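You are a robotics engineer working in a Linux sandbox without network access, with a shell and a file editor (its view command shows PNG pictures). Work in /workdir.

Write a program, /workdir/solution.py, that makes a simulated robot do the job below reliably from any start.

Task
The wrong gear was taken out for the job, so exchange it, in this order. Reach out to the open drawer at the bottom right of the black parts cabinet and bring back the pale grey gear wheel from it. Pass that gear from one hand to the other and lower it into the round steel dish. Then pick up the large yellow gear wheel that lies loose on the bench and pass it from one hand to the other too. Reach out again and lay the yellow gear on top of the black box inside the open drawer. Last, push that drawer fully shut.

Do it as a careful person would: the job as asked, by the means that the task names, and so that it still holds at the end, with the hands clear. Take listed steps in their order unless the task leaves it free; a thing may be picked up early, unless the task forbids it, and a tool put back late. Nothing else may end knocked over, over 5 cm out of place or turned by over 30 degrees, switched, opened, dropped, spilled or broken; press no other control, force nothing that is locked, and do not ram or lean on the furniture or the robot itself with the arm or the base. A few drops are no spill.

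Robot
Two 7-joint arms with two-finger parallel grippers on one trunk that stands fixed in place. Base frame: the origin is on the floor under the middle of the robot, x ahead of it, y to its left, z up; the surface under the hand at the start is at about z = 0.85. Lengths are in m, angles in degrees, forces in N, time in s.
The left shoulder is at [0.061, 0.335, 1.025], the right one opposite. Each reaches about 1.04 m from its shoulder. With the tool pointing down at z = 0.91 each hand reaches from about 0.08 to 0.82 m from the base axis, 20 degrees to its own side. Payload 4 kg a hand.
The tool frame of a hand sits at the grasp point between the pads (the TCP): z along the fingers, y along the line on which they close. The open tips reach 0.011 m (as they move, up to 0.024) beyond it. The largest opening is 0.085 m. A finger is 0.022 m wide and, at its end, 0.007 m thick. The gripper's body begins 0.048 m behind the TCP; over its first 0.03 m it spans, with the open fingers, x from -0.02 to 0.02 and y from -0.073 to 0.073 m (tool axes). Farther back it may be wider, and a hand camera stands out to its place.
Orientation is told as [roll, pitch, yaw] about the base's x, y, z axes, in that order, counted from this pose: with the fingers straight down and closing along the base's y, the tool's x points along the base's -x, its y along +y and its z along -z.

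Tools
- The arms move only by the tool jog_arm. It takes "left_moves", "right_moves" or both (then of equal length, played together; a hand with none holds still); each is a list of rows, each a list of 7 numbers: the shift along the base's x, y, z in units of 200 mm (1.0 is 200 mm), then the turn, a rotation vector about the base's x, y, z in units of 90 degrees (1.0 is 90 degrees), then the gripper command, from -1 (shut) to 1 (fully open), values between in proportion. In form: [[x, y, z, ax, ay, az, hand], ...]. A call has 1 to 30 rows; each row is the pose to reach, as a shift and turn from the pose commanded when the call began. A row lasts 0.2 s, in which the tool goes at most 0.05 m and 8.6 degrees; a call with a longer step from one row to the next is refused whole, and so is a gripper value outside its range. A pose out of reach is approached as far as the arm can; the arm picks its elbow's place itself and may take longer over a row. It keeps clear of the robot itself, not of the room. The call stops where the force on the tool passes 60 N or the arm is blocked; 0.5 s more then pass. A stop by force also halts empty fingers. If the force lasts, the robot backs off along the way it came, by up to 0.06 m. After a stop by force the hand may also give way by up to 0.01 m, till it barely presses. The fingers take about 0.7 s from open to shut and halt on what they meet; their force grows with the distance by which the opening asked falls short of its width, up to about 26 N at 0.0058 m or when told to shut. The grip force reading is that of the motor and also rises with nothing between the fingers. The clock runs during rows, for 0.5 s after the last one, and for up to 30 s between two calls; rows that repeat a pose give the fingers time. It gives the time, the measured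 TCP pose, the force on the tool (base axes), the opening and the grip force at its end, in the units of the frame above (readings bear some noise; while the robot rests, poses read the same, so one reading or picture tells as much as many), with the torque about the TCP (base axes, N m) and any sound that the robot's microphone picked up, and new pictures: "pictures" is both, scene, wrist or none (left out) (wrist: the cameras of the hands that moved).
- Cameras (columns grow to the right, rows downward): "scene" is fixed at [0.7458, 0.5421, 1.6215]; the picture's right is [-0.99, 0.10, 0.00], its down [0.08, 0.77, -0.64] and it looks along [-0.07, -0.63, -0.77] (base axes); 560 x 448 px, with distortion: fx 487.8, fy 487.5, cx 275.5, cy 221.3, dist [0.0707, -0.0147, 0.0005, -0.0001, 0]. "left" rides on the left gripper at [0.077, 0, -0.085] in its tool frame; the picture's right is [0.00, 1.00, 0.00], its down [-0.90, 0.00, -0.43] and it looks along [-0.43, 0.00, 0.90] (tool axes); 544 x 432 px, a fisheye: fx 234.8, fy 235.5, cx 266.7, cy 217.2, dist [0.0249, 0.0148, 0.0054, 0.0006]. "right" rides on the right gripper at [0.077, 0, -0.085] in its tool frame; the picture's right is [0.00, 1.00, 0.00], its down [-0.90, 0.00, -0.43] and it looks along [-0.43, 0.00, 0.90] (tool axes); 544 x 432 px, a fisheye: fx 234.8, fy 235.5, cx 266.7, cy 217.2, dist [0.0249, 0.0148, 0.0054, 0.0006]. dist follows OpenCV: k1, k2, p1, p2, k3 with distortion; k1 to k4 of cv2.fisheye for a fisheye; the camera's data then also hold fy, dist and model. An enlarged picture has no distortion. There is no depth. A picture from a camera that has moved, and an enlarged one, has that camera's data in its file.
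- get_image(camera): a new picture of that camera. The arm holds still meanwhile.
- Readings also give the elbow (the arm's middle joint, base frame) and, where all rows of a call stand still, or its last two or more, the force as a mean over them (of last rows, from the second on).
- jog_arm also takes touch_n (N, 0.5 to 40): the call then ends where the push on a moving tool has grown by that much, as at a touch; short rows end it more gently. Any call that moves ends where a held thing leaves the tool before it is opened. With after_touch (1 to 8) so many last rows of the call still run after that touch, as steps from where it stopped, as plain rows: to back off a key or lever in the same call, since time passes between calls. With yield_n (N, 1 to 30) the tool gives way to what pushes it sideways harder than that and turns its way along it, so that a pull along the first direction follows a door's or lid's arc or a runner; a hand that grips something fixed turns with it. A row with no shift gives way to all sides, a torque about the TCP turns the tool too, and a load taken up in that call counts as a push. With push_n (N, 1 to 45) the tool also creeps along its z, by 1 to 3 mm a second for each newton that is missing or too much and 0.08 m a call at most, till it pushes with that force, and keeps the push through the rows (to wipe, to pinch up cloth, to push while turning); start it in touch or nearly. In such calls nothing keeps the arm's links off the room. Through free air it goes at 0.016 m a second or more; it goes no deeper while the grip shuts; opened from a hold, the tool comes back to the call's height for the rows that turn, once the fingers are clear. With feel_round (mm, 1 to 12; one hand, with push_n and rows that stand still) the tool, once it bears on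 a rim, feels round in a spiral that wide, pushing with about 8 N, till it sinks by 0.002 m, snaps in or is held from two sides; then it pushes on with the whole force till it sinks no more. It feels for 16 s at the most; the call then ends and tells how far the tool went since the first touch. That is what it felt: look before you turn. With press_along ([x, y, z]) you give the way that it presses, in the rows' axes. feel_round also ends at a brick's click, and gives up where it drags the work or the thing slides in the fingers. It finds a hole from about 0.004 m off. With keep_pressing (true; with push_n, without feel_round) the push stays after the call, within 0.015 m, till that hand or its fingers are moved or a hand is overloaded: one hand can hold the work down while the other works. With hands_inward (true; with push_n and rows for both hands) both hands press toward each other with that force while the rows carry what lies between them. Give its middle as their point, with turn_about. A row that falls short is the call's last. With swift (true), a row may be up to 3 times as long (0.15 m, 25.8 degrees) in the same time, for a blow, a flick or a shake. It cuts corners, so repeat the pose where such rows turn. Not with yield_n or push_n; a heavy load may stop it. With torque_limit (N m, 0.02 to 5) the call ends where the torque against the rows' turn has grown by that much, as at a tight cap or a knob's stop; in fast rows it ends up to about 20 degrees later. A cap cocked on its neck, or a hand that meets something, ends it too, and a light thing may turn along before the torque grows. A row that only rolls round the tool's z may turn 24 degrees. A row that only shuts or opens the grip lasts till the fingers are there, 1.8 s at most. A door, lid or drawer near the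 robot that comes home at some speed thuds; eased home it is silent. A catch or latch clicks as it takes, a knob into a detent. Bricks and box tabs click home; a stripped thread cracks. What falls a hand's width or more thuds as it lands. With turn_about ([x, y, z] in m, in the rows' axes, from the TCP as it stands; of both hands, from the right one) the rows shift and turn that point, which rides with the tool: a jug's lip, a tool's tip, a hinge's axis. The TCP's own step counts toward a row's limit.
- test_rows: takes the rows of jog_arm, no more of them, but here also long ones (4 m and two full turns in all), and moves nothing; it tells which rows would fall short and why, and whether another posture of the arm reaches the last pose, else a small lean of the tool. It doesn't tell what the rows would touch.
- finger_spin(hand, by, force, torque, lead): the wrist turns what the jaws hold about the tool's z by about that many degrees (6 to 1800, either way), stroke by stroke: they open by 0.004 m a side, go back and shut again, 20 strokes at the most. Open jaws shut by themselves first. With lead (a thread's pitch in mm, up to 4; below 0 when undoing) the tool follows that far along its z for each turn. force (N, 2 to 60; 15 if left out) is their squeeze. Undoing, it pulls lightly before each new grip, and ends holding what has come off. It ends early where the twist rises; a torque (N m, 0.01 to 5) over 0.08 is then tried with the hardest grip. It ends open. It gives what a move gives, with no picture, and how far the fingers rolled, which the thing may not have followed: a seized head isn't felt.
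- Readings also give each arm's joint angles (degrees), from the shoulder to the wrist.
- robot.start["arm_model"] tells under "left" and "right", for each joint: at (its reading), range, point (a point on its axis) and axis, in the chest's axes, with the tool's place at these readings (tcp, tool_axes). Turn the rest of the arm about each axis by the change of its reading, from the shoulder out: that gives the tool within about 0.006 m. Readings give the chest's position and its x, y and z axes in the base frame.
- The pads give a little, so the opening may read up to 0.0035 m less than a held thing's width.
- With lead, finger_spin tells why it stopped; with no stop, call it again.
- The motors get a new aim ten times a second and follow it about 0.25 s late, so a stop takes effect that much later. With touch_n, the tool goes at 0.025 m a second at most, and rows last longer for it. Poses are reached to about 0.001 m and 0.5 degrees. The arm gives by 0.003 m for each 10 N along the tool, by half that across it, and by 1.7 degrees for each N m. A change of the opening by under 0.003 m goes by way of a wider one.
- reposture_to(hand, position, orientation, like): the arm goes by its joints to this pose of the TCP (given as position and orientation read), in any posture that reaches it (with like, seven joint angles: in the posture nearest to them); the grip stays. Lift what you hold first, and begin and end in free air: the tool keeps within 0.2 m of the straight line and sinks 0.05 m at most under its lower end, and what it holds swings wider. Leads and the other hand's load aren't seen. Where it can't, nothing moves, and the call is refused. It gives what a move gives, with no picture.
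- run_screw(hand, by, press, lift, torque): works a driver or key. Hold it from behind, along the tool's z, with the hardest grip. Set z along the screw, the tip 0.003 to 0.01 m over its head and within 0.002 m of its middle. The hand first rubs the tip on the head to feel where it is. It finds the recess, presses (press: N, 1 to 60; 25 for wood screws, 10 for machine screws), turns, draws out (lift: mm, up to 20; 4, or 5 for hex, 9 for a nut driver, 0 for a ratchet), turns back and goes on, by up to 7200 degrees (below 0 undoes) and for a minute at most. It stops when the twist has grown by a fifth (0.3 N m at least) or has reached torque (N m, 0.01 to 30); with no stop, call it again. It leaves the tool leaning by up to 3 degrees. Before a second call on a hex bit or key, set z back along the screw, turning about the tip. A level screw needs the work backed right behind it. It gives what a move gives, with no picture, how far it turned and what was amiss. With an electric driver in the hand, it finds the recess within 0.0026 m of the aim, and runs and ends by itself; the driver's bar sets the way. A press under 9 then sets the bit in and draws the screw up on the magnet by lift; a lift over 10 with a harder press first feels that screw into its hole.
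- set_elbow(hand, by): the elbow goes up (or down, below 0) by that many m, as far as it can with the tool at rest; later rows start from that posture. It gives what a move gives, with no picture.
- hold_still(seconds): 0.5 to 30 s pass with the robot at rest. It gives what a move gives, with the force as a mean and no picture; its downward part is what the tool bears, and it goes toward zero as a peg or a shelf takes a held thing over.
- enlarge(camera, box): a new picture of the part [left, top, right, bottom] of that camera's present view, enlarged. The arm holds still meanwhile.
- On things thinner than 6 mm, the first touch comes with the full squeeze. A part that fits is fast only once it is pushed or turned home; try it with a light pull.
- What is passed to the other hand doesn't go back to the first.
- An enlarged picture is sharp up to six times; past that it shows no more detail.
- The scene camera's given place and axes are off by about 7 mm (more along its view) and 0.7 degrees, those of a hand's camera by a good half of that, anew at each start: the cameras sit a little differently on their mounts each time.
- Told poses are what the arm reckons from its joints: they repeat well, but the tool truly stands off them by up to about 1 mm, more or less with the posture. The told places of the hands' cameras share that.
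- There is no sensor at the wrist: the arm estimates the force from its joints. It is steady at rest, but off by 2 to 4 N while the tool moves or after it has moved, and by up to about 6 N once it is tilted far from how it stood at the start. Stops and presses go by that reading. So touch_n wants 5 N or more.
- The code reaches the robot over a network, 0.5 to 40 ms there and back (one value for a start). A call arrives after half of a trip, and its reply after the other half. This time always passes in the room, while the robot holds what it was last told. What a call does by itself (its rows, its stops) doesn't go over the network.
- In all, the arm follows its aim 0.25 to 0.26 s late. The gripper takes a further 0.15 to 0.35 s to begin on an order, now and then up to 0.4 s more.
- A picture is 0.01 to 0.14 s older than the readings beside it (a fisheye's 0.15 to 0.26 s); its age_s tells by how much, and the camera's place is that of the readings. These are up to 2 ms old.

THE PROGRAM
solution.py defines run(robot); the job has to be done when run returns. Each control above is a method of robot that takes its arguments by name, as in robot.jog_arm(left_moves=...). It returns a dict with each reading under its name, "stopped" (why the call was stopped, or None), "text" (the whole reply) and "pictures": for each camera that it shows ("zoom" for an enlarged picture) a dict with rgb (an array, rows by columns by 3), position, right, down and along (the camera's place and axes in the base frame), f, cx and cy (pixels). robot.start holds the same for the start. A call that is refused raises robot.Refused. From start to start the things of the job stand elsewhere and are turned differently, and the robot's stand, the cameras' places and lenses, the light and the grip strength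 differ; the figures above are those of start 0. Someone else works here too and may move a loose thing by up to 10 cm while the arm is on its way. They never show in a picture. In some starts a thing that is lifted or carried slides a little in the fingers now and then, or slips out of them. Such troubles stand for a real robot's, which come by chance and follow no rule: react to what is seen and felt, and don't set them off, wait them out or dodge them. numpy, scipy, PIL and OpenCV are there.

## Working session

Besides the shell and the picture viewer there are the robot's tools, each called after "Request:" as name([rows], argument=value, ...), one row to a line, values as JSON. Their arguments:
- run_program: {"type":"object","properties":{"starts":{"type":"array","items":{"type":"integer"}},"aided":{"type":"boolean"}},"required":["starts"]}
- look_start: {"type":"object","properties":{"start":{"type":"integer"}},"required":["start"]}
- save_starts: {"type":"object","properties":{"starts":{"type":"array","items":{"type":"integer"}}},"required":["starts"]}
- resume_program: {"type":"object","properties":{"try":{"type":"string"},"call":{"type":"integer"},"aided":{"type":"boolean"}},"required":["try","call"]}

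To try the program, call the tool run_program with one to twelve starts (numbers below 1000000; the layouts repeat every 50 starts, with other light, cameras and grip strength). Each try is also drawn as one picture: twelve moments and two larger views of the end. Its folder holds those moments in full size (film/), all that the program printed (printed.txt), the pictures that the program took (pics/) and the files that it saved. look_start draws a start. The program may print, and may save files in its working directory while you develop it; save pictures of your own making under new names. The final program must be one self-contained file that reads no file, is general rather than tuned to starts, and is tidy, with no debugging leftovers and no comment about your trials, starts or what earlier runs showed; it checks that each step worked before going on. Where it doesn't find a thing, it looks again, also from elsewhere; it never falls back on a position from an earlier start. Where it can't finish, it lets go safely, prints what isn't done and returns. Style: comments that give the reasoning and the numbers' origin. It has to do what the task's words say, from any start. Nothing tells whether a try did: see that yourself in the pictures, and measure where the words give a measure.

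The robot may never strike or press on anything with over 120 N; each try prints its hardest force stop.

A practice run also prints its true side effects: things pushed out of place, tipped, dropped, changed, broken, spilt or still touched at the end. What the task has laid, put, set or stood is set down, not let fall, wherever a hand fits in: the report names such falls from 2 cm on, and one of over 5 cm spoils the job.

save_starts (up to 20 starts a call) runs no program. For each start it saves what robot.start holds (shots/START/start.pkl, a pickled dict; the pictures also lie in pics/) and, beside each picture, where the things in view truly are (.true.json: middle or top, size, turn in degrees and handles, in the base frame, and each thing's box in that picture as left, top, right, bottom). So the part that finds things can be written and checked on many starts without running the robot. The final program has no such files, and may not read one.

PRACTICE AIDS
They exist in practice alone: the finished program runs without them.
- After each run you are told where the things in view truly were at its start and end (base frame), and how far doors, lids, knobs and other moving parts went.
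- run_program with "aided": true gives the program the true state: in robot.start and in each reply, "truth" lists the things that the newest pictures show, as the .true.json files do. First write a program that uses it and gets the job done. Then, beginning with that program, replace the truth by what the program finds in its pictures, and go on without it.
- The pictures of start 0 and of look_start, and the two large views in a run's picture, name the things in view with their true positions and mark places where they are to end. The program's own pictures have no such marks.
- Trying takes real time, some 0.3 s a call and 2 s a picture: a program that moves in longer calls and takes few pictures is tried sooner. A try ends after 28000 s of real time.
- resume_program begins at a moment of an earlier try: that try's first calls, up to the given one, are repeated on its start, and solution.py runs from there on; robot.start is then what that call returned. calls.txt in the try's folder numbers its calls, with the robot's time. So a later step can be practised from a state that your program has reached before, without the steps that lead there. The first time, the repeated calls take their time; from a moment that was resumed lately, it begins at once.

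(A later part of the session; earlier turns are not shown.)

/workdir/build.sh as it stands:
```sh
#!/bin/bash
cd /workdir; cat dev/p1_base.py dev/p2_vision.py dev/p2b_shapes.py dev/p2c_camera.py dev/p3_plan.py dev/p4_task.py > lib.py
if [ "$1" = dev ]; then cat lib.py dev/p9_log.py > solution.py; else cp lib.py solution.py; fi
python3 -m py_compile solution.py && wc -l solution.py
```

```bash
cd /workdir/dev && cat p2_vision.py p2b_shapes.py p2c_camera.py p9_log.py; cat ../tr.sh ../ed.py
```

```text
# ------------------------------------------------------------------ pictures
# Things are found by their outlines alone, whichever side of an edge is the
# brighter, since the light, the shadows and the steel's reflections all vary.
# An outline is an array of (point, direction along the edge) pairs.

def edge_field(image, blur):
    """Per pixel: the edge's direction as a complex number of doubled angle, and its strength.

    Doubling the angle makes dark-to-bright and bright-to-dark alike. The number
    nears size 1 on a clear edge and fades where the slope is mere grain.
    """
    smooth = cv2.GaussianBlur(image.astype(np.float32), (0, 0), blur)
    slope = (cv2.Sobel(smooth, cv2.CV_32F, 1, 0) + 1j * cv2.Sobel(smooth, cv2.CV_32F, 0, 1)) / 8
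    energy = (np.abs(slope) ** 2).sum(axis=2)
    grain = 4 * np.median(energy[image.any(axis=2)]) + 0.1 if image.any() else 1.0
    return -(slope ** 2).sum(axis=2) / (energy + grain), np.sqrt(energy)


class View:
    """A picture with the camera that took it."""

    def __init__(self, picture, pose=None):
        self.rgb = picture["rgb"]
        self.focal = np.array([picture["f"], picture.get("fy", picture["f"])])
        self.centre = np.array([picture["cx"], picture["cy"]])
        self.model, self.dist = picture.get("model"), picture.get("dist")
        axes = np.column_stack([picture["right"], picture["down"], picture["along"]])
        self.pose = frame(picture["position"], axes) if pose is None else pose
        self.size = np.array(self.rgb.shape[1::-1])
        self.free = np.ones(self.rgb.shape[:2], np.uint8)     # 0 where the camera's own hand is in the way
        self.fields = {}

    def project(self, points):
        """Pixels of points in the base frame; far outside for what lies behind the lens."""
        local = (np.asarray(points) - self.pose[:3, 3]) @ self.pose[:3, :3]
        flat = local[..., :2] / np.maximum(local[..., 2:], 1e-4)
        radius = np.linalg.norm(flat, axis=-1, keepdims=True) + 1e-9
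        if self.model == "fisheye":
            angle = np.arctan(radius)
            flat = flat / radius * angle * np.polyval([*self.dist[::-1], 1], angle ** 2)
        elif self.model:                # the tangential terms come to under half a pixel
            flat = flat * np.polyval([self.dist[1], self.dist[0], 1], np.minimum(radius, 1) ** 2)
        return flat * self.focal + self.centre

    def hide(self, points):
        """Leave out the part of the picture that a solid with these corners covers."""
        cv2.fillConvexPoly(self.free, cv2.convexHull(self.project(points).astype(np.int32)), 0)

    def sees(self, points):
        return ndimage.map_coordinates(self.free, self.project(points).T[::-1], order=0).T > 0

    def rectified(self, plane, half, pixel):
        """The picture as it falls on a plane, `half` (x, y) each way from its origin.

        Also gives the base-frame point of each new pixel.
        """
        x, y = (np.arange(-int(h / pixel), int(h / pixel) + 1) * pixel for h in np.broadcast_to(half, 2))
        points = into(plane, np.stack([*np.meshgrid(x, y), np.zeros((len(y), len(x)))], axis=-1))
        pixels = np.clip(self.project(points), -9, 9999).astype(np.float32)
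        coarser = pixel * self.focal[0] / np.linalg.norm(plane[:3, 3] - self.pose[:3, 3])
        source = cv2.GaussianBlur(self.rgb.astype(np.float32), (0, 0), 0.1 + 0.4 * coarser)
        return cv2.remap(source, pixels, None, cv2.INTER_LINEAR), points

    def matches(self, plane, half, pixel, outlines):
        """How well each flat outline fits (0 to 1) at each place of a plane, and those places."""
        margin = np.abs(outlines[0][:, 0]).max() * 1.1 + 2 * pixel
        image, points = self.rectified(plane, np.add(half, margin), pixel)
        field = edge_field(image, 1.0)[0] * ndimage.minimum_filter(self.sees(points), 7)
        reach, scores = int(margin / pixel), []
        for outline in outlines:
            kernel = np.zeros((2 * reach + 1,) * 2, np.complex64)
            column, row = np.round(outline[:, 0, :2].T / pixel).astype(int) + reach
            np.add.at(kernel, (row, column), (outline[:, 1, 0] + 1j * outline[:, 1, 1]) ** 2 / len(outline))
            scores.append(signal.correlate(field, kernel, "valid", "fft").real)
        return np.array(scores), points[reach:-reach, reach:-reach]

    def support(self, outline, blur, sharpen=0.0):
        """Per point of an outline in the base frame: how well an edge agrees with it.

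        With `sharpen` the edge's strength counts too, which gives the sum a
        narrow peak.
        """
        if (blur, sharpen) not in self.fields:
            field, strength = edge_field(self.rgb, blur)
            self.fields[blur, sharpen] = field * strength ** sharpen * self.free
        pixels = self.project(outline[:, 0])
        along = self.project(outline[:, 0] + 1e-4 * outline[:, 1]) - pixels
        seen = ndimage.map_coordinates(self.fields[blur, sharpen], pixels.T[::-1], order=1)
        return (seen * np.exp(-2j * np.arctan2(along[:, 1], along[:, 0]))).real

    def fit(self, outline_at, steps, blurs=(2.0, 1.0)):
        """The parameters, from zero on, at which an outline lies best on the picture's edges."""
        best = np.zeros(len(steps))
        for blur in blurs:
            best = optimize.minimize(
                lambda trial: -self.support(outline_at(trial * steps), blur, 0.5).mean(), best,
                method="Nelder-Mead", options={"xatol": 0.03, "fatol": 1, "maxfev": 500,
                                               "initial_simplex": best + np.eye(len(steps) + 1, len(steps), -1)}).x
        return best * steps


def peaks(score, points, spacing, count):
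    """The best `count` local maxima of a score map, as (score, place)."""
    rows, columns = np.nonzero((score == ndimage.maximum_filter(score, spacing)) & (score > 0.05))
    order = np.argsort(-score[rows, columns])[:count]
    return [(score[rows[k], columns[k]], points[rows[k], columns[k]]) for k in order]


def placed(pose, outline):
    return np.stack([into(pose, outline[:, 0]), outline[:, 1] @ pose[:3, :3].T], axis=1)


def line(start, end, count):
    points = np.linspace(start, end, count)
    return np.stack([points, np.tile(unit(points[-1] - points[0]), (count, 1))], axis=1)


def ring(radius, height=0.0, count=120):
    angles = np.arange(count) * 2 * np.pi / count
    cos, sin, zero = np.cos(angles), np.sin(angles), np.zeros(count)
    return np.stack([np.c_[radius * cos, radius * sin, zero + height], np.c_[-sin, cos, zero]], axis=1)


def finger_outline(opening):
    """The edges of both fingertips that a hand's camera sees against the background (tool frame)."""
    tip, inner = tip_reach(opening), opening / 2
    # The corners are rounded, so the top edge stands 0.8 mm short both ways.
    one = np.vstack([line((0.0102, inner + 0.0015, tip - 0.0008), (0.0102, inner + 0.0065, tip - 0.0008), 16),
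                     line((0.007, inner, tip), (-0.006, inner, tip), 12),
                     line((-PAD_HALF, inner, tip - 0.006), (-PAD_HALF, inner, tip - 0.022), 12)])
    return np.vstack([one, one * (1, -1, 1)])


def teeth(gear):
    """The toothed edge of one face. A tooth is 2 mm high; its tip is a third of the pitch wide."""
    outer, pitch = gear.diameter / 2, 2 * np.pi / gear.teeth
    root, tip = (radius * np.array([np.cos(share * pitch), np.sin(share * pitch), 0])
                 for radius, share in ((outer - 0.002, 0.43), (outer, 0.16)))
    flank = line(root, tip, 5)[1:-1]
    tooth = np.vstack([flank, flank * (1, -1, 1), line(tip, tip * (1, -1, 1), 3)[1:2]])
    return np.vstack([placed(frame(axes=turn(UP, 360 * k / gear.teeth)), tooth) for k in range(gear.teeth)])


def box_outline():
    x, y = BOX_DEPTH / 2, BOX_WIDTH / 2
    half = np.vstack([line((x, -y, 0), (x, y, 0), 60), line((-x, y, 0), (x, y, 0), 40)])
    return np.vstack([half, half * (-1, -1, 1)])


# A thing's looks, with the origin in the middle of its top, `height` over its foot. rough: the
# outline for a whole picture. top, foot, marks: those for an enlarged one, tried at the angles
# in `turns` on a grid of `pixel`. sure: the least support that counts as a find; it lies midway
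# between what the thing itself gets and what shadows and other round things get.
Shape = namedtuple("Shape", "name height rough top foot marks turns pixel sure")
NOTHING = np.zeros((0, 2, 3))
HUB = np.vstack([ring(HUB_RADIUS, HUB_HEIGHT, 30), ring(BORE_RADIUS, HUB_HEIGHT, 30)])
DISH = Shape("steel dish", DISH_RIM - DISH_FLOOR, ring(DISH_RIM_RADIUS), ring(DISH_RIM_RADIUS, count=240),
             ring(DISH_FLOOR_RADIUS, DISH_FLOOR - DISH_RIM), NOTHING, [0], 0.0006, 0.5)
BOX = Shape("black box", 0.0, box_outline(), box_outline(), NOTHING, NOTHING, range(-12, 13, 2), 0.0008, 0.5)
SHAPE_OF = {gear: Shape(gear.name, gear.disc, ring(gear.diameter / 2 - 0.001), teeth(gear),
                        placed(frame(-gear.disc * UP), teeth(gear)), HUB,
                        np.arange(6) * 60 / gear.teeth, 0.0003, 0.38) for gear in (GREY, YELLOW)}


def showing(shape, eye):
    """The edges of a shape that show from a point in its own frame."""
    near = unit(shape.foot[:, 0, :2]) @ unit(eye[:2]) > 0.4
    return np.vstack([shape.top, shape.foot[near], shape.marks])


def pinpoint(view, shape, planes, spread, tilting=False):
    """(support, pose) of a shape whose top lies about in one of these planes, within `spread` of its origin."""
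    tried = []
    for plane in planes:
        eye = into(np.linalg.inv(plane), view.pose[:3, 3])
        if unit(eye)[2] < 0.3:          # seen nearly edge on
            continue
        outlines = [placed(frame(axes=turn(UP, angle)), showing(shape, eye @ turn(UP, angle)))
                    for angle in shape.turns]
        for outline in outlines:        # cast along the line of sight on to the plane
            outline[:, 0] = eye + (outline[:, 0] - eye) * eye[2] / (eye[2] - outline[:, :1, 2])
        scores, points = view.matches(plane, spread, shape.pixel, outlines)
        best, row, column = np.unravel_index(scores.argmax(), scores.shape)
        tried.append((scores.max(), frame(points[row, column], plane[:3, :3] @ turn(UP, shape.turns[best]))))
    if not tried:
        return 0.0, None
    rough = max(tried, key=lambda entry: entry[0])[1]
    eye = into(np.linalg.inv(rough), view.pose[:3, 3])
    outline = showing(shape, eye)

    def pose(change):       # sideways, along the line of sight, about its own axis, and two tilts
        tilt = Rotation.from_rotvec(np.radians([*change[4:], 0])).as_matrix() if tilting else np.eye(3)
        return rough @ frame(change[2] * eye + (*change[:2], 0), tilt @ turn(UP, change[3]))

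    steps = (0.0004, 0.0004, 0.006, 0.7) + (3, 3) * tilting
    found = pose(view.fit(lambda change: placed(pose(change), outline), steps))
    top = placed(found, shape.top)      # what is hidden doesn't count against it, up to a half
    return view.support(top, 1.0).sum() / max(view.sees(top[:, 0]).sum(), len(top) / 2), found


def yellowness(image):
    return (image[..., :2].min(axis=-1) - image[..., 2]) / (image.max(axis=-1) + 10)


# ------------------------------------------------------------------- cameras

# place: the middle of the thing's foot; heading: where its x points; hub_up: for gears.
Sighting = namedtuple("Sighting", "place heading hub_up")


class Camera:
    """The scene camera, or the one on an arm's hand."""

    def __init__(self, robot, layout, arm=None):
        self.robot, self.layout, self.arm = robot, layout, arm
        self.name = arm.name if arm else "scene"
        self.optics = robot.start["pictures"][self.name]
        self.lens = np.linalg.inv(self.carrier()) @ View(self.optics).pose

    def carrier(self):
        return self.arm.pose if self.arm else np.eye(4)

    def whole(self):
        if self.arm:
            self.arm.wait()             # a picture may be a quarter of a second older than the readings
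        return View(self.robot.get_image(camera=self.name)["pictures"][self.name], self.carrier() @ self.lens)

    def enlarged(self, place, radius):
        """An enlarged view of what lies within `radius` of a place; None if that is out of sight."""
        if self.arm:
            self.arm.wait()
        whole = View(self.optics, self.carrier() @ self.lens)
        if not whole.sees([place])[0]:
            return None
        pixels = whole.project(place + ring(radius)[:, 0] @ whole.pose[:3, :3].T)
        half = np.clip(np.ptp(pixels, axis=0).max() / 2, 36, 130)   # under 36 it gains no detail
        corner = np.clip(whole.project(place) - half, 0, whole.size - 2 * half)
        reply = self.robot.enlarge(camera=self.name, box=[int(edge) for edge in (*corner, *(corner + 2 * half))])
        return View(reply["pictures"]["zoom"], whole.pose)

    def past_the_hand(self, view):
        """Hide the fingers, and the gear between them, in a view."""
        if self.arm:
            tool, tip = self.arm.pose, tip_reach(self.arm.width)
            points = hand_points(self.arm.width)
            for side, (near, far) in itertools.product((1, -1), ((0.0, 0.039), (0.03, 0.085))):
                part = (points[:, 1] * side > 0) & (near <= tip - points[:, 2]) & (tip - points[:, 2] <= far)
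                view.hide(into(tool, points[part]))
            if self.arm.holding:
                disc = ring(self.arm.holding.diameter / 2 + 0.002)[:, 0] @ view.pose[:3, :3].T
                view.hide(into(tool, (0, 0, tip - 0.008)) + disc)
        return view

    def calibrate(self):
        """Correct the lens's told place by where the open fingertips appear; says whether that worked."""
        view = self.enlarged(self.arm.pose[:3, 3], 0.062)
        fingers = placed(self.arm.pose, finger_outline(self.arm.width))

        def outline(shift):
            return fingers - [view.pose[:3, :3] @ shift, np.zeros(3)]

        grid = np.arange(-0.012, 0.0121, 0.001)         # three times the stated error
        rough = np.array(max(itertools.product(grid, grid, grid[::3]),
                             key=lambda shift: view.support(outline(shift), 2.0, 0.5).mean()))
        shift = rough + view.fit(lambda more: outline(rough + more), (0.0005, 0.0005, 0.001))
        if view.support(outline(shift), 1.0).mean() < 0.85:
            return False
        self.lens = self.lens @ frame(shift)
        return True

    def inspect(self, shape, near, spread):
        """A Sighting of the shape if it stands within `spread` of a place, or None."""
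        top = near + shape.height * UP
        view = self.enlarged(top, np.abs(shape.top[:, 0]).max() + spread)
        if view is None:
            return None
        support, pose = pinpoint(self.past_the_hand(view), shape, [frame(top)], spread)
        if support < shape.sure:
            return None
        hub_up = len(shape.marks) == 0 or view.support(placed(pose, shape.marks), 1.0).mean() > 0.18
        height = shape.height + (0 if hub_up else HUB_HEIGHT)
        # A size tells the distance to a few percent, the level on which a thing stands does better.
        ray = pose[:3, 3] - view.pose[:3, 3]
        miss = min((level + height - pose[2, 3] for level in self.layout.levels(shape, pose[:3, 3])), key=abs)
        if abs(miss) < 0.003 + 0.03 * np.linalg.norm(ray):
            pose = shifted(pose, ray * miss / ray[2])
        elif shape is DISH or shape is BOX:     # a shadow, or something else of that form
            return None
        return Sighting(pose[:3, 3] - height * UP, np.degrees(np.arctan2(pose[1, 0], pose[0, 0])), hub_up)

    def search(self, shape):
        """A Sighting of the shape anywhere in reach, or None."""
        view, guesses = self.past_the_hand(self.whole()), []
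        for level in self.layout.levels(shape):
            area = frame([0.6, 0, level + shape.height]), (0.45, 0.7), 0.002
            scores, points = view.matches(*area, [shape.rough])
            score = scores[0]
            if shape is SHAPE_OF[YELLOW]:       # yellower than its surroundings, whatever the colour cast
                tint = cv2.resize(yellowness(view.rectified(*area)[0]), score.shape[::-1])
                score = score + 3 * (cv2.GaussianBlur(tint, (0, 0), 3) - cv2.GaussianBlur(tint, (0, 0), 15))
            guesses += peaks(score, points, 15, 6)
        for _, guess in sorted(guesses, key=lambda entry: -entry[0]):
            sighting = self.inspect(shape, guess - shape.height * UP, 0.04)
            if sighting:
                return sighting
        return None

    def measure_hold(self):
        """Bring the arm's record of its grip up to date: a gear can slide and turn between the pads."""
        gear, hold = self.arm.holding, self.arm.hold
        shape, face = SHAPE_OF[gear], frame(gear.disc / 2 * UP)
        view = self.enlarged(into(self.arm.pose, hold[:3, 3]), gear.diameter / 2 + 0.022)
        tool = self.arm.pose
        for skews in ((0,), (-7, 7)):   # the pads mostly set it square, so askew comes second
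            moves = [frame(lift * UP, turn([0, 1, 0], tilt) @ turn([1, 0, 0], skew)) for skew in skews
                     for lift in np.arange(-0.008, 0.009, 0.004) for tilt in range(-36, 37, 6)]
            support, pose = pinpoint(view, shape, [tool @ hold @ move @ face for move in moves], 0.016, tilting=True)
            if support > shape.sure:
                seen = np.linalg.inv(tool) @ pose @ np.linalg.inv(face)
                ahead = unit(np.cross(hold[:3, 1], seen[:3, 2]))
                self.arm.hold = frame(seen[:3, 3], np.column_stack([ahead, np.cross(seen[:3, 2], ahead), seen[:3, 2]]))
                return


# ---- development logging only
import pickle, traceback, os
LOG, TRACE = [], []
class Spy:
    def __init__(self, robot): self._r = robot; self.truth = robot.start.get('truth'); self.clock=0; self.n=0
    def __getattr__(self, k):
        v = getattr(self._r, k)
        if k in ('start', 'Refused'): return v
        def call(**kw):
            r = v(**kw); self.n+=1; self.clock=r.get('clock',self.clock)
            if r.get('truth'): self.truth = r['truth']
            if r.get('stopped'): tr('stopped', k, str(r['stopped'])[:90])
            if r.get('sound'): tr('sound', r['sound'])
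            return r
        return call
def tr(*a):
    TRACE.append(f"{SPY.clock:6.1f} #{SPY.n} " + ' '.join(str(x) for x in a))
def true_of(shape):
    key = {'steel dish': ('dish', .104), 'black box': ('project', .092), 'grey gear': ('gear wheel', .048), 'yellow gear': ('gear wheel', .034)}[shape.name]
    c = [t for t in SPY.truth or [] if key[0] in t['name'] and 'size' in t and abs(max(t['size']) - key[1]) < .005]
    return c[0] if c else None
def mm(x): return np.round(np.array(x) * 1000, 1).tolist()
_pin = pinpoint
def pinpoint(view, shape, planes, spread, tilting=False):
    s, p = _pin(view, shape, planes, spread, tilting)
    if p is None: return s, p
    hub = view.support(placed(p, shape.marks), 1.).mean() if len(shape.marks) else 0
    LOG.append(dict(free=np.packbits(view.free), rgb=view.rgb, focal=view.focal, centre=view.centre, pose=view.pose, shape=shape.name, planes=planes, spread=spread, tilting=tilting, support=s, found=p, truth=true_of(shape), clock=SPY.clock))
    t = true_of(shape)
    tr(f'  pin{len(LOG)-1}', shape.name, f'{s:.2f} hub {hub:.2f} z {p[2,3]:.4f}', t and (t['centre'], t['tilt']))
    return s, p
def wrap(cls, name, after=None):
    f = getattr(cls, name)
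    def g(self, *a, **k):
        if after is None: tr(name, *[getattr(x, 'name', '') for x in a])
        r = f(self, *a, **k)
        if after: after(self, a, r)
        return r
    setattr(cls, name, g)
def a_ins(c, a, r):
    t = true_of(a[0])
    tr(' inspect', c.name, r and (r.place.round(4).tolist(), round(r.heading, 1) if a[0] is BOX else r.hub_up), 'err', r and t and mm(r.place[:2] - t['centre'][:2]))
_mh = Camera.measure_hold
def measure_hold(c):
    h = c.arm.hold; _mh(c); r = c.arm.hold; d = np.linalg.inv(h) @ r; t = true_of(SHAPE_OF[c.arm.holding])
    tr(' grip', c.name, 'UNSEEN' if h is r else 'moved', mm(d[:3, 3]), np.degrees(np.arcsin(d[:2, 2])).round(1).tolist(), 'w', c.arm.width, 'err', t and mm((c.arm.pose @ r)[:3, 3] - t['centre']))
Camera.measure_hold = measure_hold
def a_home(j, a, r):
    r = r[0]
    if r: tr(' stance', a[0].name, f'cost {r.cost:.0f} lean {r.lean} head {np.degrees(np.arctan2(r.pose[0,1], -r.pose[1,1])):.0f} stretch {a[0].stretch(r.pose):.3f}')
wrap(Camera, 'inspect', a_ins); wrap(Camera, 'calibrate', lambda c, a, r: tr(' calibrate', r, mm(c.lens[:3, 3])))
wrap(Job, 'home_in', a_home)
_print = print
def print(*a): tr('PRINT', *a); _print(*a)
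wrap(Arm, 'grip', lambda s, a, r: tr(' fingers', s.name, a, s.width, 'lag', mm(s.pose[:3, 3] - s.aim[:3, 3]), s.pose[:3, 3].round(4).tolist()))
for n in ('find', 'pick', 'hand_over', 'lay_down', 'free_hands', 'put_aside', 'shut_drawer'): wrap(Job, n)
wrap(Camera, 'search')
_jog = Arm.jog
def jog(self, goal, step=.035, **k):
    r = _jog(self, goal, step, **k)
    if k or self.opening == 0 and not self.holding and self.width < .003: tr('  jog', self.name, k, r, 'miss', mm(self.pose[:3, 3] - goal[:3, 3]), self.readings[self.name + '_contact_force'])
    return r
Arm.jog = jog
_run = run
def run(robot):
    global SPY
    SPY = Spy(robot)
    try: _run(SPY)
    except Exception: tr(traceback.format_exc()); raise
    finally:
        pickle.dump(LOG, open('log.pkl', 'wb')); open('trace.txt', 'w').write('\n'.join(TRACE) + '\n')
#!/bin/bash
# compact trace
grep -v "search\|  jog.*touch_n.: 12} True\|fingers.*(0\.0[4-9]" runs/$1/trace.txt | sed 's/np\.//g; s/float64//; s/ gear//' | cut -c1-${2:-130}
def sub(f,a,b,n=1):
    s=open('/workdir/dev/'+f).read(); assert s.count(a)>=1,(f,a); assert n==0 or s.count(a)==n,(f,a,s.count(a)); open('/workdir/dev/'+f,'w').write(s.replace(a,b))
```

```bash
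cd /workdir && ./build.sh dev && ls runs
```

```text
1174 solution.py
002_start1
004_start2
004_start22
005_start2
006_start3
007_start3
008_start0
008_start17
009_start11
009_start20
009_start25
009_start28
010_start1
010_start17
011_start1
011_start17
012_start0
012_start13
012_start4
012_start8
013_start8
```

Request:
run_program(starts=[4,8,2,5], aided=true)

```text
start 4: the program ran to its end; ended at 274 s after 167 calls; force stops 0; side effects: none; picture: runs/014_start4/film.png
truly, at the start (base frame, m): large gear wheel middle [0.823, -0.181, 0.903], turned -90.0 degrees; parts dish middle [0.402, 0.278, 0.867], turned 62.0 degrees; large gear wheel middle [0.665, -0.365, 0.855], turned -85.0 degrees; project box middle [0.827, -0.179, 0.886], turned -90.0 degrees; bottom-row far-right drawer middle [0.853, -0.179, 0.889], slid to 0.115 (shut 0.0, open 0.118); sweep button middle [0.537, 0.358, 0.883], slid to -0.0 (shut 0.0, open 0.003); battery pack middle [0.591, 0.362, 0.896], turned -90.0 degrees
truly, at the end (base frame, m): large gear wheel middle [0.403, 0.278, 0.859], turned -10.0 degrees; parts dish middle [0.402, 0.278, 0.867], turned 62.0 degrees; large gear wheel middle [0.945, -0.181, 0.903], turned -127.0 degrees; project box middle [0.94, -0.179, 0.886], turned -90.0 degrees; bottom-row far-right drawer middle [0.968, -0.179, 0.889], slid to -0.0 (shut 0.0, open 0.118); servo angle dial middle [0.541, 0.438, 0.889], turned to -0.0 degrees (shut -90.0, open 90.0); servo tester switch middle [0.537, 0.394, 0.882], turned to -12.0 degrees (shut -12.0, open 12.0); servo horn middle [0.599, 0.428, 0.921], turned to -0.0 degrees (shut -92.0, open 92.0); sweep button middle [0.537, 0.358, 0.883], slid to -0.0 (shut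 0.0, open 0.003); servo tester middle [0.565, 0.4, 0.884], turned -90.0 degrees; battery pack middle [0.591, 0.362, 0.896], turned -90.0 degrees; practice board middle [0.57, 0.54, 0.858], turned -86.0 degrees; flux brush middle [0.538, 0.675, 0.866], turned -32.0 degrees; three-way terminal block middle [0.628, 0.565, 0.857], turned -62.0 degrees; alcohol dispenser dish middle [0.55, 0.75, 0.95], slid to -0.0 (shut 0.0, open 0.007); alcohol dispenser middle [0.55, 0.75, 0.894], turned -90.0 degrees
truly, parts that move: bottom-row far-right drawer slides from 0 (shut) to 118 (open) mm: 115 at the start, -0 to 115 on the way, -0 at the end; sweep button slides from 0 (shut) to 3 (open) mm: -0 at the start, -0 to -0 on the way, -0 at the end; servo tester switch turns from -12 (shut) to 12 (open) degrees: -12 at the start, -12 to -12 on the way, -12 at the end; servo angle dial turns from -90 (shut) to 90 (open) degrees: -0 at the start, -0 to -0 on the way, -0 at the end; servo horn turns from -92 (shut) to 92 (open) degrees: -0 at the start, -0 to -0 on the way, -0 at the end; fifth-lowest-row fourth-from-left drawer slides from 0 (shut) to 118 (open) mm: 0 at the start, 0 to 0 on the way, 0 at the end; fourth-lowest-row fourth-from-left drawer slides from 0 (shut) to 118 (open) mm: 0 at the start, 0 to 0 on the way, 0 at the end; caps drawer slides from 0 (shut) to 118 (open) mm: 0 at the start, 0 to 0 on the way, 0 at the end
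The gears are exchanged and the drawer is shut.

start 8: the program ran to its end; ended at 358 s after 220 calls; force stops 0; side effects: none; picture: runs/014_start8/film.png
truly, at the start (base frame, m): large gear wheel middle [0.923, 0.019, 0.903], turned -90.0 degrees; parts dish middle [0.411, 0.12, 0.867], turned 46.0 degrees; large gear wheel middle [0.649, -0.167, 0.855], turned -50.0 degrees; project box middle [0.927, 0.021, 0.886], turned -90.0 degrees; bottom-row far-right drawer middle [0.953, 0.021, 0.889], slid to 0.115 (shut 0.0, open 0.118)
truly, at the end (base frame, m): large gear wheel middle [0.412, 0.12, 0.859], turned 77.0 degrees; parts dish middle [0.411, 0.12, 0.867], turned 46.0 degrees; large gear wheel middle [1.042, 0.021, 0.903], turned 28.0 degrees; project box middle [1.041, 0.021, 0.886], turned -90.0 degrees; bottom-row far-right drawer middle [1.069, 0.021, 0.889], slid to 0.0 (shut 0.0, open 0.118); sweep button middle [0.637, 0.558, 0.883], slid to -0.0 (shut 0.0, open 0.003); servo tester switch middle [0.637, 0.594, 0.882], turned to -12.0 degrees (shut -12.0, open 12.0); servo angle dial middle [0.641, 0.638, 0.889], turned to -0.0 degrees (shut -90.0, open 90.0); battery pack middle [0.691, 0.562, 0.896], turned -90.0 degrees; servo tester middle [0.665, 0.6, 0.884], turned -90.0 degrees
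truly, parts that move: bottom-row far-right drawer slides from 0 (shut) to 118 (open) mm: 115 at the start, -0 to 115.5 on the way, 0 at the end; sweep button slides from 0 (shut) to 3 (open) mm: -0 at the start, -0 to -0 on the way, -0 at the end; servo tester switch turns from -12 (shut) to 12 (open) degrees: -12 at the start, -12 to -12 on the way, -12 at the end; servo angle dial turns from -90 (shut) to 90 (open) degrees: -0 at the start, -0 to -0 on the way, -0 at the end; servo horn turns from -92 (shut) to 92 (open) degrees: -0 at the start, -0 to -0 on the way, -0 at the end; fourth-lowest-row fifth-from-left drawer slides from 0 (shut) to 118 (open) mm: 0 at the start, 0 to 0 on the way, 0 at the end; third-lowest-row centre-right drawer slides from 0 (shut) to 118 (open) mm: 0 at the start, 0 to 0 on the way, 0 at the end; fourth-lowest-row sixth-from-left drawer slides from 0 (shut) to 118 (open) mm: 0 at the start, 0 to 0 on the way, 0 at the end
Looking again: the grey gear slipped from the left hand.
Looking again: the yellow gear slipped from the right hand.
The gears are exchanged and the drawer is shut.

start 2: the program ran to its end; ended at 293 s after 178 calls; force stops 0; side effects: none; picture: runs/014_start2/film.png
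truly, at the start (base frame, m): large gear wheel middle [0.773, 0.019, 0.903], turned -90.0 degrees; parts dish middle [0.462, 0.039, 0.867], turned -15.0 degrees; large gear wheel middle [0.576, -0.098, 0.855], turned 8.0 degrees; project box middle [0.777, 0.021, 0.886], turned -90.0 degrees; bottom-row far-right drawer middle [0.803, 0.021, 0.889], slid to 0.115 (shut 0.0, open 0.118)
truly, at the end (base frame, m): large gear wheel middle [0.462, 0.038, 0.859], turned -180.0 degrees; parts dish middle [0.462, 0.039, 0.867], turned -15.0 degrees; large gear wheel middle [0.892, 0.022, 0.903], turned 102.0 degrees; project box middle [0.891, 0.022, 0.886], turned -90.0 degrees; bottom-row far-right drawer middle [0.918, 0.021, 0.889], slid to -0.0 (shut 0.0, open 0.118); sweep button middle [0.487, 0.558, 0.883], slid to -0.0 (shut 0.0, open 0.003); battery pack middle [0.541, 0.562, 0.896], turned -90.0 degrees; servo tester switch middle [0.487, 0.594, 0.882], turned to -12.0 degrees (shut -12.0, open 12.0); servo horn middle [0.549, 0.628, 0.921], turned to -0.0 degrees (shut -92.0, open 92.0); servo angle dial middle [0.491, 0.638, 0.889], turned to -0.0 degrees (shut -90.0, open 90.0); servo tester middle [0.515, 0.6, 0.884], turned -90.0 degrees; practice board middle [0.52, 0.74, 0.858], turned -86.0 degrees
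truly, parts that move: bottom-row far-right drawer slides from 0 (shut) to 118 (open) mm: 115 at the start, -0 to 115 on the way, -0 at the end; sweep button slides from 0 (shut) to 3 (open) mm: -0 at the start, -0 to -0 on the way, -0 at the end; servo tester switch turns from -12 (shut) to 12 (open) degrees: -12 at the start, -12 to -12 on the way, -12 at the end; servo horn turns from -92 (shut) to 92 (open) degrees: -0 at the start, -0 to -0 on the way, -0 at the end; servo angle dial turns from -90 (shut) to 90 (open) degrees: -0 at the start, -0 to -0 on the way, -0 at the end; fifth-lowest-row fourth-from-left drawer slides from 0 (shut) to 118 (open) mm: 0 at the start, 0 to 0 on the way, 0 at the end; fifth-lowest-row fifth-from-left drawer slides from 0 (shut) to 118 (open) mm: 0 at the start, 0 to 0 on the way, 0 at the end; fourth-lowest-row fourth-from-left drawer slides from 0 (shut) to 118 (open) mm: 0 at the start, 0 to 0 on the way, 0 at the end
Looking again: the yellow gear has moved.
The gears are exchanged and the drawer is shut.

start 5: the program ran to its end; ended at 317 s after 196 calls; force stops 0; side effects: none; picture: runs/014_start5/film.png
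truly, at the start (base frame, m): large gear wheel middle [0.773, 0.069, 0.903], turned -90.0 degrees; parts dish middle [0.464, 0.268, 0.867], turned 85.0 degrees; large gear wheel middle [0.487, -0.19, 0.855], turned 136.0 degrees; project box middle [0.777, 0.071, 0.886], turned -90.0 degrees; bottom-row far-right drawer middle [0.803, 0.071, 0.889], slid to 0.115 (shut 0.0, open 0.118)
truly, at the end (base frame, m): large gear wheel middle [0.465, 0.268, 0.859], turned -53.0 degrees; parts dish middle [0.464, 0.268, 0.867], turned 85.0 degrees; large gear wheel middle [0.896, 0.072, 0.903], turned -134.0 degrees; project box middle [0.891, 0.071, 0.886], turned -90.0 degrees; bottom-row far-right drawer middle [0.918, 0.071, 0.889], slid to -0.0 (shut 0.0, open 0.118); sweep button middle [0.487, 0.608, 0.883], slid to -0.0 (shut 0.0, open 0.003); battery pack middle [0.541, 0.612, 0.896], turned -90.0 degrees; servo tester switch middle [0.487, 0.644, 0.882], turned to -12.0 degrees (shut -12.0, open 12.0); servo horn middle [0.549, 0.678, 0.921], turned to -0.0 degrees (shut -92.0, open 92.0); servo angle dial middle [0.491, 0.688, 0.889], turned to -0.0 degrees (shut -90.0, open 90.0); servo tester middle [0.515, 0.65, 0.884], turned -90.0 degrees
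truly, parts that move: bottom-row far-right drawer slides from 0 (shut) to 118 (open) mm: 115 at the start, -0 to 115.2 on the way, -0 at the end; fifth-lowest-row fifth-from-left drawer slides from 0 (shut) to 118 (open) mm: 0 at the start, 0 to 0 on the way, 0 at the end; fourth-lowest-row fifth-from-left drawer slides from 0 (shut) to 118 (open) mm: 0 at the start, 0 to 0 on the way, 0 at the end; fifth-lowest-row sixth-from-left drawer slides from 0 (shut) to 118 (open) mm: 0 at the start, 0 to 0 on the way, 0 at the end; fourth-lowest-row sixth-from-left drawer slides from 0 (shut) to 118 (open) mm: 0 at the start, 0 to 0 on the way, 0 at the end; servos drawer slides from 0 (shut) to 118 (open) mm: 0 at the start, 0 to 0 on the way, 0 at the end; bolts drawer slides from 0 (shut) to 118 (open) mm: 0 at the start, 0 to 0 on the way, 0 at the end; fifth-lowest-row fourth-from-left drawer slides from 0 (shut) to 118 (open) mm: 0 at the start, 0 to 0 on the way, 0 at the end
Looking again: the grey gear slipped from the right hand.
The gears are exchanged and the drawer is shut.
```

```bash
cd /workdir && ./tr.sh 014_start4 150 | sed -n 1,200p | grep -v "pin[0-9]" | head -120
```

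```text
  15.2 #5  calibrate True [81.8, 5.1, -83.6]
  33.7 #11  calibrate False [76.5, -0.6, -85.7]
  38.0 #14  calibrate True [77.5, -0.9, -84.4]
  44.8 #16 find grey
  44.8 #18  inspect scene ([0.8171, -0.1789, 0.898], True_) err [-5.9, 2.1]
  44.8 #19  inspect scene ([0.8208, -0.1762, 0.898], (-0.1)) err [-6.2, 2.8]
  44.8 #19 find steel dish
  44.8 #21  inspect scene ([0.3973, 0.2794, 0.854], True) err [-4.7, 1.4]
  44.8 #21 find grey
  44.8 #23  inspect scene ([0.8171, -0.1789, 0.898], True_) err [-5.9, 2.1]
  44.8 #23 pick right grey 
  54.9 #28  inspect right ([0.8234, -0.1812, 0.898], True_) err [0.4, -0.2]
  57.3 #31  inspect right ([0.8234, -0.1811, 0.898], True_) err [0.4, -0.1]
  58.3 #32  stance right cost 13 lean 26 head 0 stretch 0.671
  62.1 #35   jog right {'touch_n': 8} True miss [0.5, 0.2, 2.0] [0.5, -0.3, 3.9]
  64.6 #37  fingers right (0,) 0.0481 lag [-0.7, -0.2, 0.2] [0.8205, -0.1813, 0.9218]
  67.8 #41  grip right moved [-0.2, -0.0, -0.3] [0.5, -0.4] w 0.0481 err [1.0, -0.4, -2.1]
  67.8 #41 hand_over right
  89.0 #51  grip right moved [0.1, -0.1, 0.5] [-0.9, 0.4] w 0.0481 err [0.2, 1.6, -0.2]
  95.6 #54  fingers left (0,) 0.0481 lag [-0.5, 0.3, 0.1] [0.5773, -0.0094, 1.0077]
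 103.9 #58 lay_down left
 104.9 #60  grip left moved [-0.1, 0.1, -0.7] [-0.4, 0.7] w 0.0481 err [-0.1, 1.2, -0.2]
 117.8 #66  inspect left ([0.402, 0.2781, 0.854], True) err [-0.0, 0.1]
 118.9 #68  grip left moved [0.4, 0.0, 1.2] [0.3, 0.1] w 0.0472 err [0.7, 0.7, 0.8]
 124.1 #71  inspect left ([0.403, 0.2778, 0.854], True) err [1.0, -0.2]
 125.2 #73  grip left moved [0.0, -0.0, -0.0] [0.1, -0.1] w 0.0472 err [0.1, 0.0, 1.6]
 129.0 #74  stance left cost 24 lean 0 head 0 stretch 0.380
 133.5 #77 stopped jog_arm stopped in row 6 (left hand): the force on the tool changed by as much as was asked; the c
 133.5 #77   jog left {'touch_n': 8} False miss [-0.4, -0.7, 4.0] [-0.5, 0.3, 0.1]
 138.7 #83  inspect left ([0.4033, 0.2778, 0.854], False_) err [0.3, -0.2]
 141.5 #84 find yellow
 141.5 #86  inspect scene ([0.659, -0.3642, 0.85], True_) err [-6.0, 0.8]
 141.5 #86 pick left yellow 
 154.5 #93  inspect left ([0.6651, -0.3655, 0.85], True_) err [0.1, -0.5]
 157.1 #96  inspect left ([0.6653, -0.3656, 0.85], True_) err [0.3, -0.6]
 157.9 #97  stance left cost 46 lean 44 head -50 stretch 0.704
 162.8 #101   jog left {'touch_n': 8} True miss [0.2, -0.3, 2.7] [-1.8, 1.4, 0.9]
 166.1 #103  fingers left (0,) 0.0331 lag [-0.2, -0.3, 1.2] [0.6597, -0.3595, 0.8756]
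 170.1 #107  grip left moved [-0.0, -0.1, -1.1] [-0.1, 1.2] w 0.0331 err [0.3, -0.6, -1.5]
 170.1 #107 hand_over left
 185.7 #115  grip left moved [0.3, -0.0, 0.0] [-7.1, -0.1] w 0.0331 err [0.3, -1.0, -1.7]
 191.0 #118  fingers right (0,) 0.0337 lag [-0.7, 0.3, 0.1] [0.5776, -0.0327, 0.9644]
 199.0 #122 lay_down right
 200.0 #124  grip right moved [-0.2, -0.1, 0.7] [-1.1, -7.0] w 0.0337 err [-0.6, -0.5, -0.3]
 213.8 #128  inspect right ([0.8262, -0.1795, 0.898], (-0.0)) err [0.2, -0.5]
 214.9 #130  grip right moved [0.1, -0.0, -0.1] [-0.1, -0.1] w 0.0337 err [-0.8, -0.2, -0.5]
 217.8 #132  inspect right ([0.8262, -0.1795, 0.898], (0.0)) err [0.2, -0.5]
 218.9 #134  grip right moved [0.1, 0.0, -0.1] [-0.0, 0.0] w 0.0337 err [-0.8, -0.2, -0.7]
 218.9 #134  stance right cost 66 lean 46 head 0 stretch 0.576
 225.5 #137   jog right {'touch_n': 8} True miss [0.5, -0.2, 3.3] [-0.2, -0.7, 4.1]
 230.8 #143  inspect right ([0.831, -0.1813, 0.898], True_) err [0.0, -0.3]
 237.4 #146 shut_drawer
 239.2 #147   jog right {} True miss [-0.2, -0.1, 0.2] [1.1, -0.6, -0.9]
 239.2 #147  fingers right (0,) 0.0 lag [-0.2, -0.1, 0.2] [0.3798, -0.4501, 1.1302]
 250.6 #152   jog right {} True miss [-0.2, 0.2, 0.3] [0.4, -0.9, -0.8]
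 257.2 #154   jog right {'touch_n': 10} True miss [0.1, 0.2, 0.1] [1.0, -1.3, -1.5]
 257.9 #155   jog right {} True miss [-0.1, -0.1, 0.1] [-0.3, -0.9, -1.9]
 258.6 #156   jog right {} True miss [-0.3, -0.4, 0.1] [0.2, -1.3, -1.3]
 259.3 #157   jog right {} True miss [0.1, 0.3, 0.1] [0.1, -0.4, -1.0]
 260.0 #158   jog right {} True miss [-0.1, -0.3, 0.4] [-0.6, -0.1, -0.5]
 260.7 #159   jog right {} True miss [-0.6, -0.3, 0.4] [-2.6, -1.0, -0.2]
 261.4 #160   jog right {} True miss [-1.6, -0.3, 0.4] [-4.0, -1.3, -0.3]
 262.1 #161   jog right {} True miss [-2.6, 0.1, 0.1] [-6.1, -1.1, -0.2]
 263.2 #162   jog right {} True miss [-0.3, 0.1, 0.6] [2.3, 0.4, -2.3]
 264.9 #163   jog right {} True miss [-0.2, 0.1, 0.2] [1.9, 1.5, -0.4]
 274.3 #167 PRINT Thes are exchanged and the drawer is shut.
```

View /workdir/runs/014_start4/film.png

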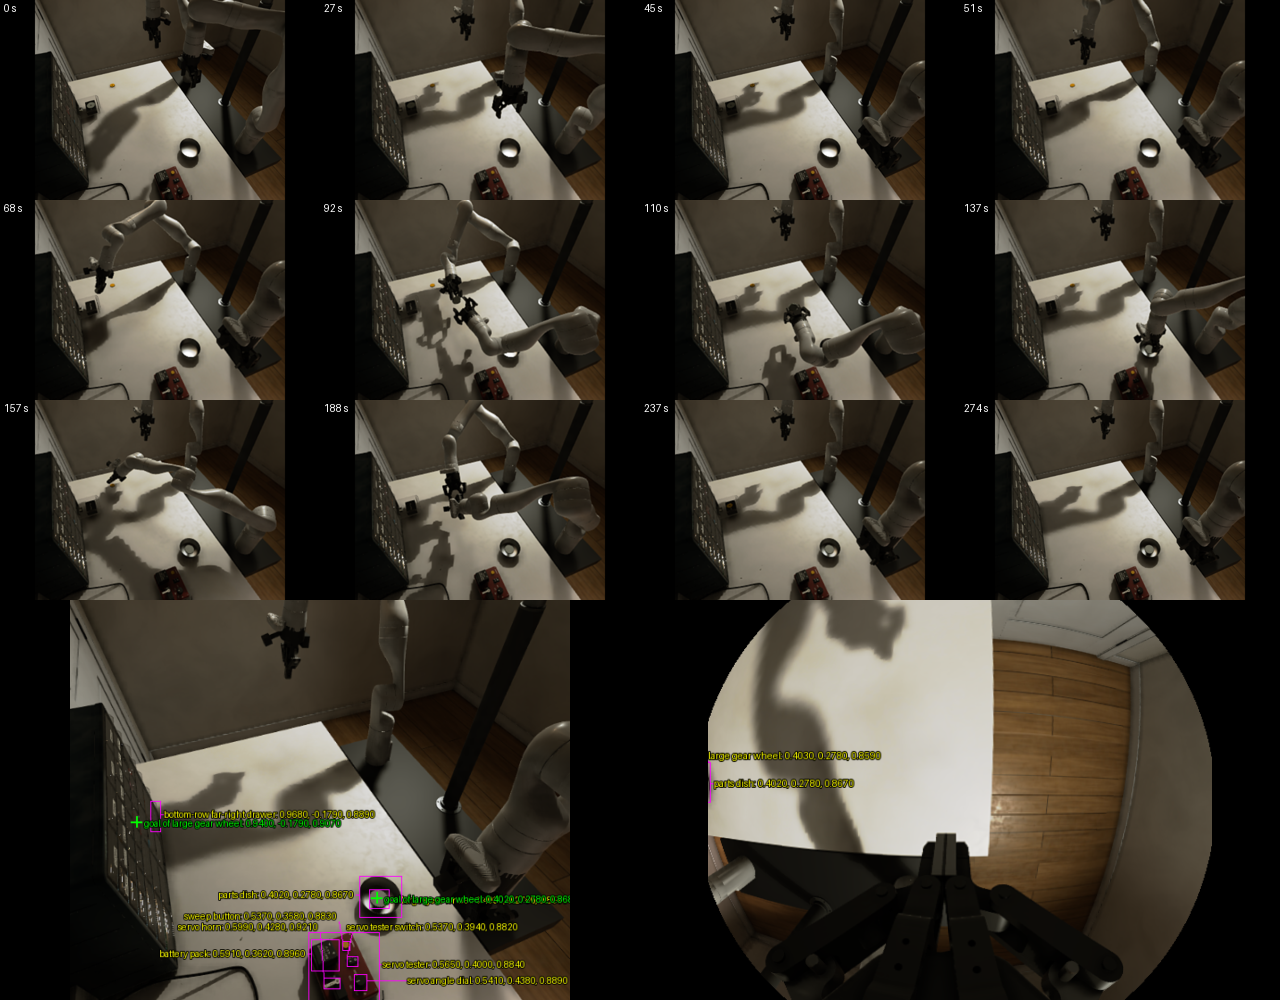

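```bash
cd /workdir && for s in 8 2 5; do echo == $s; ./tr.sh 014_start$s 140 | grep -v "pin[0-9]\|jog right {} \|jog left {} " | sed -n 8,200p | grep -B6 -A14 "PRINT Looking"; done
```

```text
== 8
  55.9 #32  stance left cost 152 lean 48 head 0 stretch 0.711
  60.6 #36   jog left {'touch_n': 8} True miss [-0.0, 0.1, 2.4] [-2.0, -4.3, 3.8]
  63.2 #38  fingers left (0,) 0.048 lag [-0.3, -0.2, 0.2] [0.9155, 0.0177, 0.9208]
  66.6 #42  grip left moved [-0.3, 0.0, 0.4] [-0.7, -0.2] w 0.048 err [1.0, -0.8, -1.8]
  66.6 #42 hand_over left
  76.0 #45 stopped reposture_to stopped (left hand): the held thing left the tool; the commanded pose is now the measured 
  76.0 #45 PRINT Looking again: the grey slipped from the left hand.
  76.0 #45 free_hands
  85.0 #49 find grey
  85.0 #51  inspect scene None err None
  85.0 #52  inspect scene ([0.7064, -0.0918, 0.85], False_) err [-2.6, 12.2]
  85.0 #52 pick right grey 
  96.5 #58  inspect right ([0.7108, -0.1023, 0.85], False_) err [1.8, 1.7]
  99.1 #61  inspect right ([0.7126, -0.103, 0.85], False_) err [3.6, 1.0]
 100.2 #62  stance right cost 1 lean 2 head 0 stretch 0.700
 105.2 #66   jog right {'touch_n': 8} True miss [-0.1, 0.5, 1.7] [-2.2, -1.2, 2.8]
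 108.0 #68  fingers right (0,) 0.0476 lag [-0.0, 0.4, 0.4] [0.7119, -0.1026, 0.8723]
 111.4 #72  grip right moved [-2.3, 0.0, -0.0] [-2.8, -5.1] w 0.0476 err [0.6, 0.1, 2.2]
 111.4 #72 hand_over right
 137.7 #81  grip right moved [0.1, -0.0, 0.2] [0.0, -0.1] w 0.0476 err [0.6, -1.9, -0.7]
 145.3 #84  fingers left (0,) 0.0472 lag [-0.0, 0.1, -0.0] [0.58, 0.0562, 1.0008]
--
 210.4 #125  stance right cost 0 lean 0 head 0 stretch 0.633
 214.2 #128   jog right {'touch_n': 8} True miss [0.3, 0.3, 3.0] [-3.3, -1.3, 4.7]
 216.5 #130  fingers right (0,) 0.034 lag [0.5, 0.4, 0.3] [0.6503, -0.1664, 0.8735]
 219.8 #134  grip right moved [0.4, 0.0, 0.6] [-0.7, -0.7] w 0.034 err [1.8, -0.1, -1.4]
 219.8 #134 hand_over right
 225.9 #136 stopped reposture_to stopped (right hand): the held thing left the tool; the commanded pose is now the measured
 225.9 #136 PRINT Looking again: the yellow slipped from the right hand.
 225.9 #136 free_hands
 233.1 #139 find yellow
 233.1 #141  inspect scene ([0.5694, -0.1239, 0.85], True_) err [-4.6, 14.1]
 233.1 #141 pick right yellow 
 242.3 #146  inspect right ([0.5754, -0.1361, 0.85], True_) err [1.4, 1.9]
 244.9 #149  inspect right ([0.5754, -0.1369, 0.85], True_) err [1.4, 1.1]
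 245.9 #150  stance right cost 0 lean 0 head 0 stretch 0.574
 250.4 #154   jog right {'touch_n': 8} True miss [0.4, 0.4, 2.6] [-0.4, 1.3, 4.4]
 253.0 #156  fingers right (0,) 0.0336 lag [-0.1, -0.4, 0.4] [0.5753, -0.1373, 0.8737]
 256.4 #160  grip right moved [0.4, 0.1, 0.1] [-0.1, -0.7] w 0.0336 err [1.7, -0.2, -2.2]
 256.4 #160 hand_over right
 270.7 #168  grip right moved [-0.1, -0.0, -0.0] [0.1, 0.0] w 0.0336 err [0.8, 1.0, -1.1]
 276.5 #171  fingers left (0,) 0.0336 lag [-0.2, 0.3, 0.2] [0.5799, 0.0524, 0.9663]
 284.9 #175 lay_down left
== 2
 135.8 #80  inspect right ([0.4625, 0.0375, 0.854], False_) err [0.5, -0.5]
 143.9 #83 find yellow
 143.9 #85  inspect scene ([0.5813, -0.0825, 0.85], True_) err [5.3, 15.5]
 143.9 #85 pick right yellow 
 153.8 #90  inspect right ([0.5758, -0.0987, 0.85], True_) err [-0.2, -0.7]
 156.3 #93  inspect right None err None
 156.3 #93 PRINT Looking again: the yellow has moved.
 156.3 #93 free_hands
 164.8 #97 find yellow
 164.8 #99  inspect scene ([0.6326, -0.0398, 0.85], True_) err [5.6, 14.2]
 164.8 #99 pick right yellow 
 175.2 #105  inspect right ([0.6274, -0.0551, 0.85], True_) err [0.4, -1.1]
 177.7 #108  inspect right ([0.6276, -0.0546, 0.85], True_) err [0.6, -0.6]
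 178.8 #109  stance right cost 0 lean 0 head 0 stretch 0.655
 182.6 #112   jog right {'touch_n': 8} True miss [-0.1, 0.0, 3.5] [-1.4, 0.0, 3.9]
 184.9 #114  fingers right (0,) 0.0336 lag [-0.1, 0.2, 0.1] [0.6275, -0.0544, 0.8738]
 188.2 #118  grip right moved [0.2, -0.2, -0.4] [-0.1, 0.1] w 0.0336 err [0.6, 0.1, -2.4]
 188.2 #118 hand_over right
 202.5 #125  grip right moved [-0.0, 0.0, 0.0] [0.2, -0.0] w 0.0336 err [0.5, 1.1, -1.9]
 208.0 #128  fingers left (0,) 0.0336 lag [-0.0, -0.3, -0.1] [0.5528, 0.13, 0.9662]
 217.3 #133 lay_down left
== 5
  58.7 #34  stance right cost 16 lean 32 head 0 stretch 0.694
  63.8 #38   jog right {'touch_n': 8} True miss [-0.3, 0.2, 1.4] [1.1, -1.1, 3.6]
  66.4 #40  fingers right (0,) 0.048 lag [0.1, -0.4, 0.2] [0.7694, 0.0682, 0.9217]
  70.0 #44  grip right moved [-0.3, -0.1, -0.2] [0.8, 0.9] w 0.048 err [0.1, -0.1, -1.9]
  70.0 #44 hand_over right
  78.0 #46 stopped reposture_to stopped (right hand): the held thing left the tool; the commanded pose is now the measured
  78.0 #46 PRINT Looking again: the grey slipped from the right hand.
  78.0 #46 free_hands
  87.1 #50 find grey
  87.1 #52  inspect scene None err None
  87.1 #53  inspect scene None err None
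  87.1 #54  inspect scene ([0.6556, 0.0379, 0.85], False_) err [6.6, -11.1]
  87.1 #54 pick right grey 
  99.6 #60  inspect right ([0.649, 0.048, 0.85], False_) err [-0.0, -1.0]
 102.3 #63  inspect right ([0.6509, 0.0488, 0.85], False_) err [1.9, -0.2]
 103.5 #64  stance right cost 2 lean 4 head 0 stretch 0.700
 107.3 #67   jog right {'touch_n': 8} True miss [-0.1, -0.1, 2.6] [1.7, -1.5, 3.7]
 109.9 #69  fingers right (0,) 0.048 lag [-0.2, 0.3, 1.3] [0.6494, 0.0491, 0.8738]
 113.3 #73  grip right moved [-1.4, -0.1, -1.5] [-0.4, 3.6] w 0.048 err [-0.1, -0.4, 2.2]
 113.3 #73 hand_over right
 133.6 #83  grip right moved [0.2, -0.1, 0.3] [-0.1, 0.1] w 0.0476 err [-0.3, -2.7, -0.2]
```

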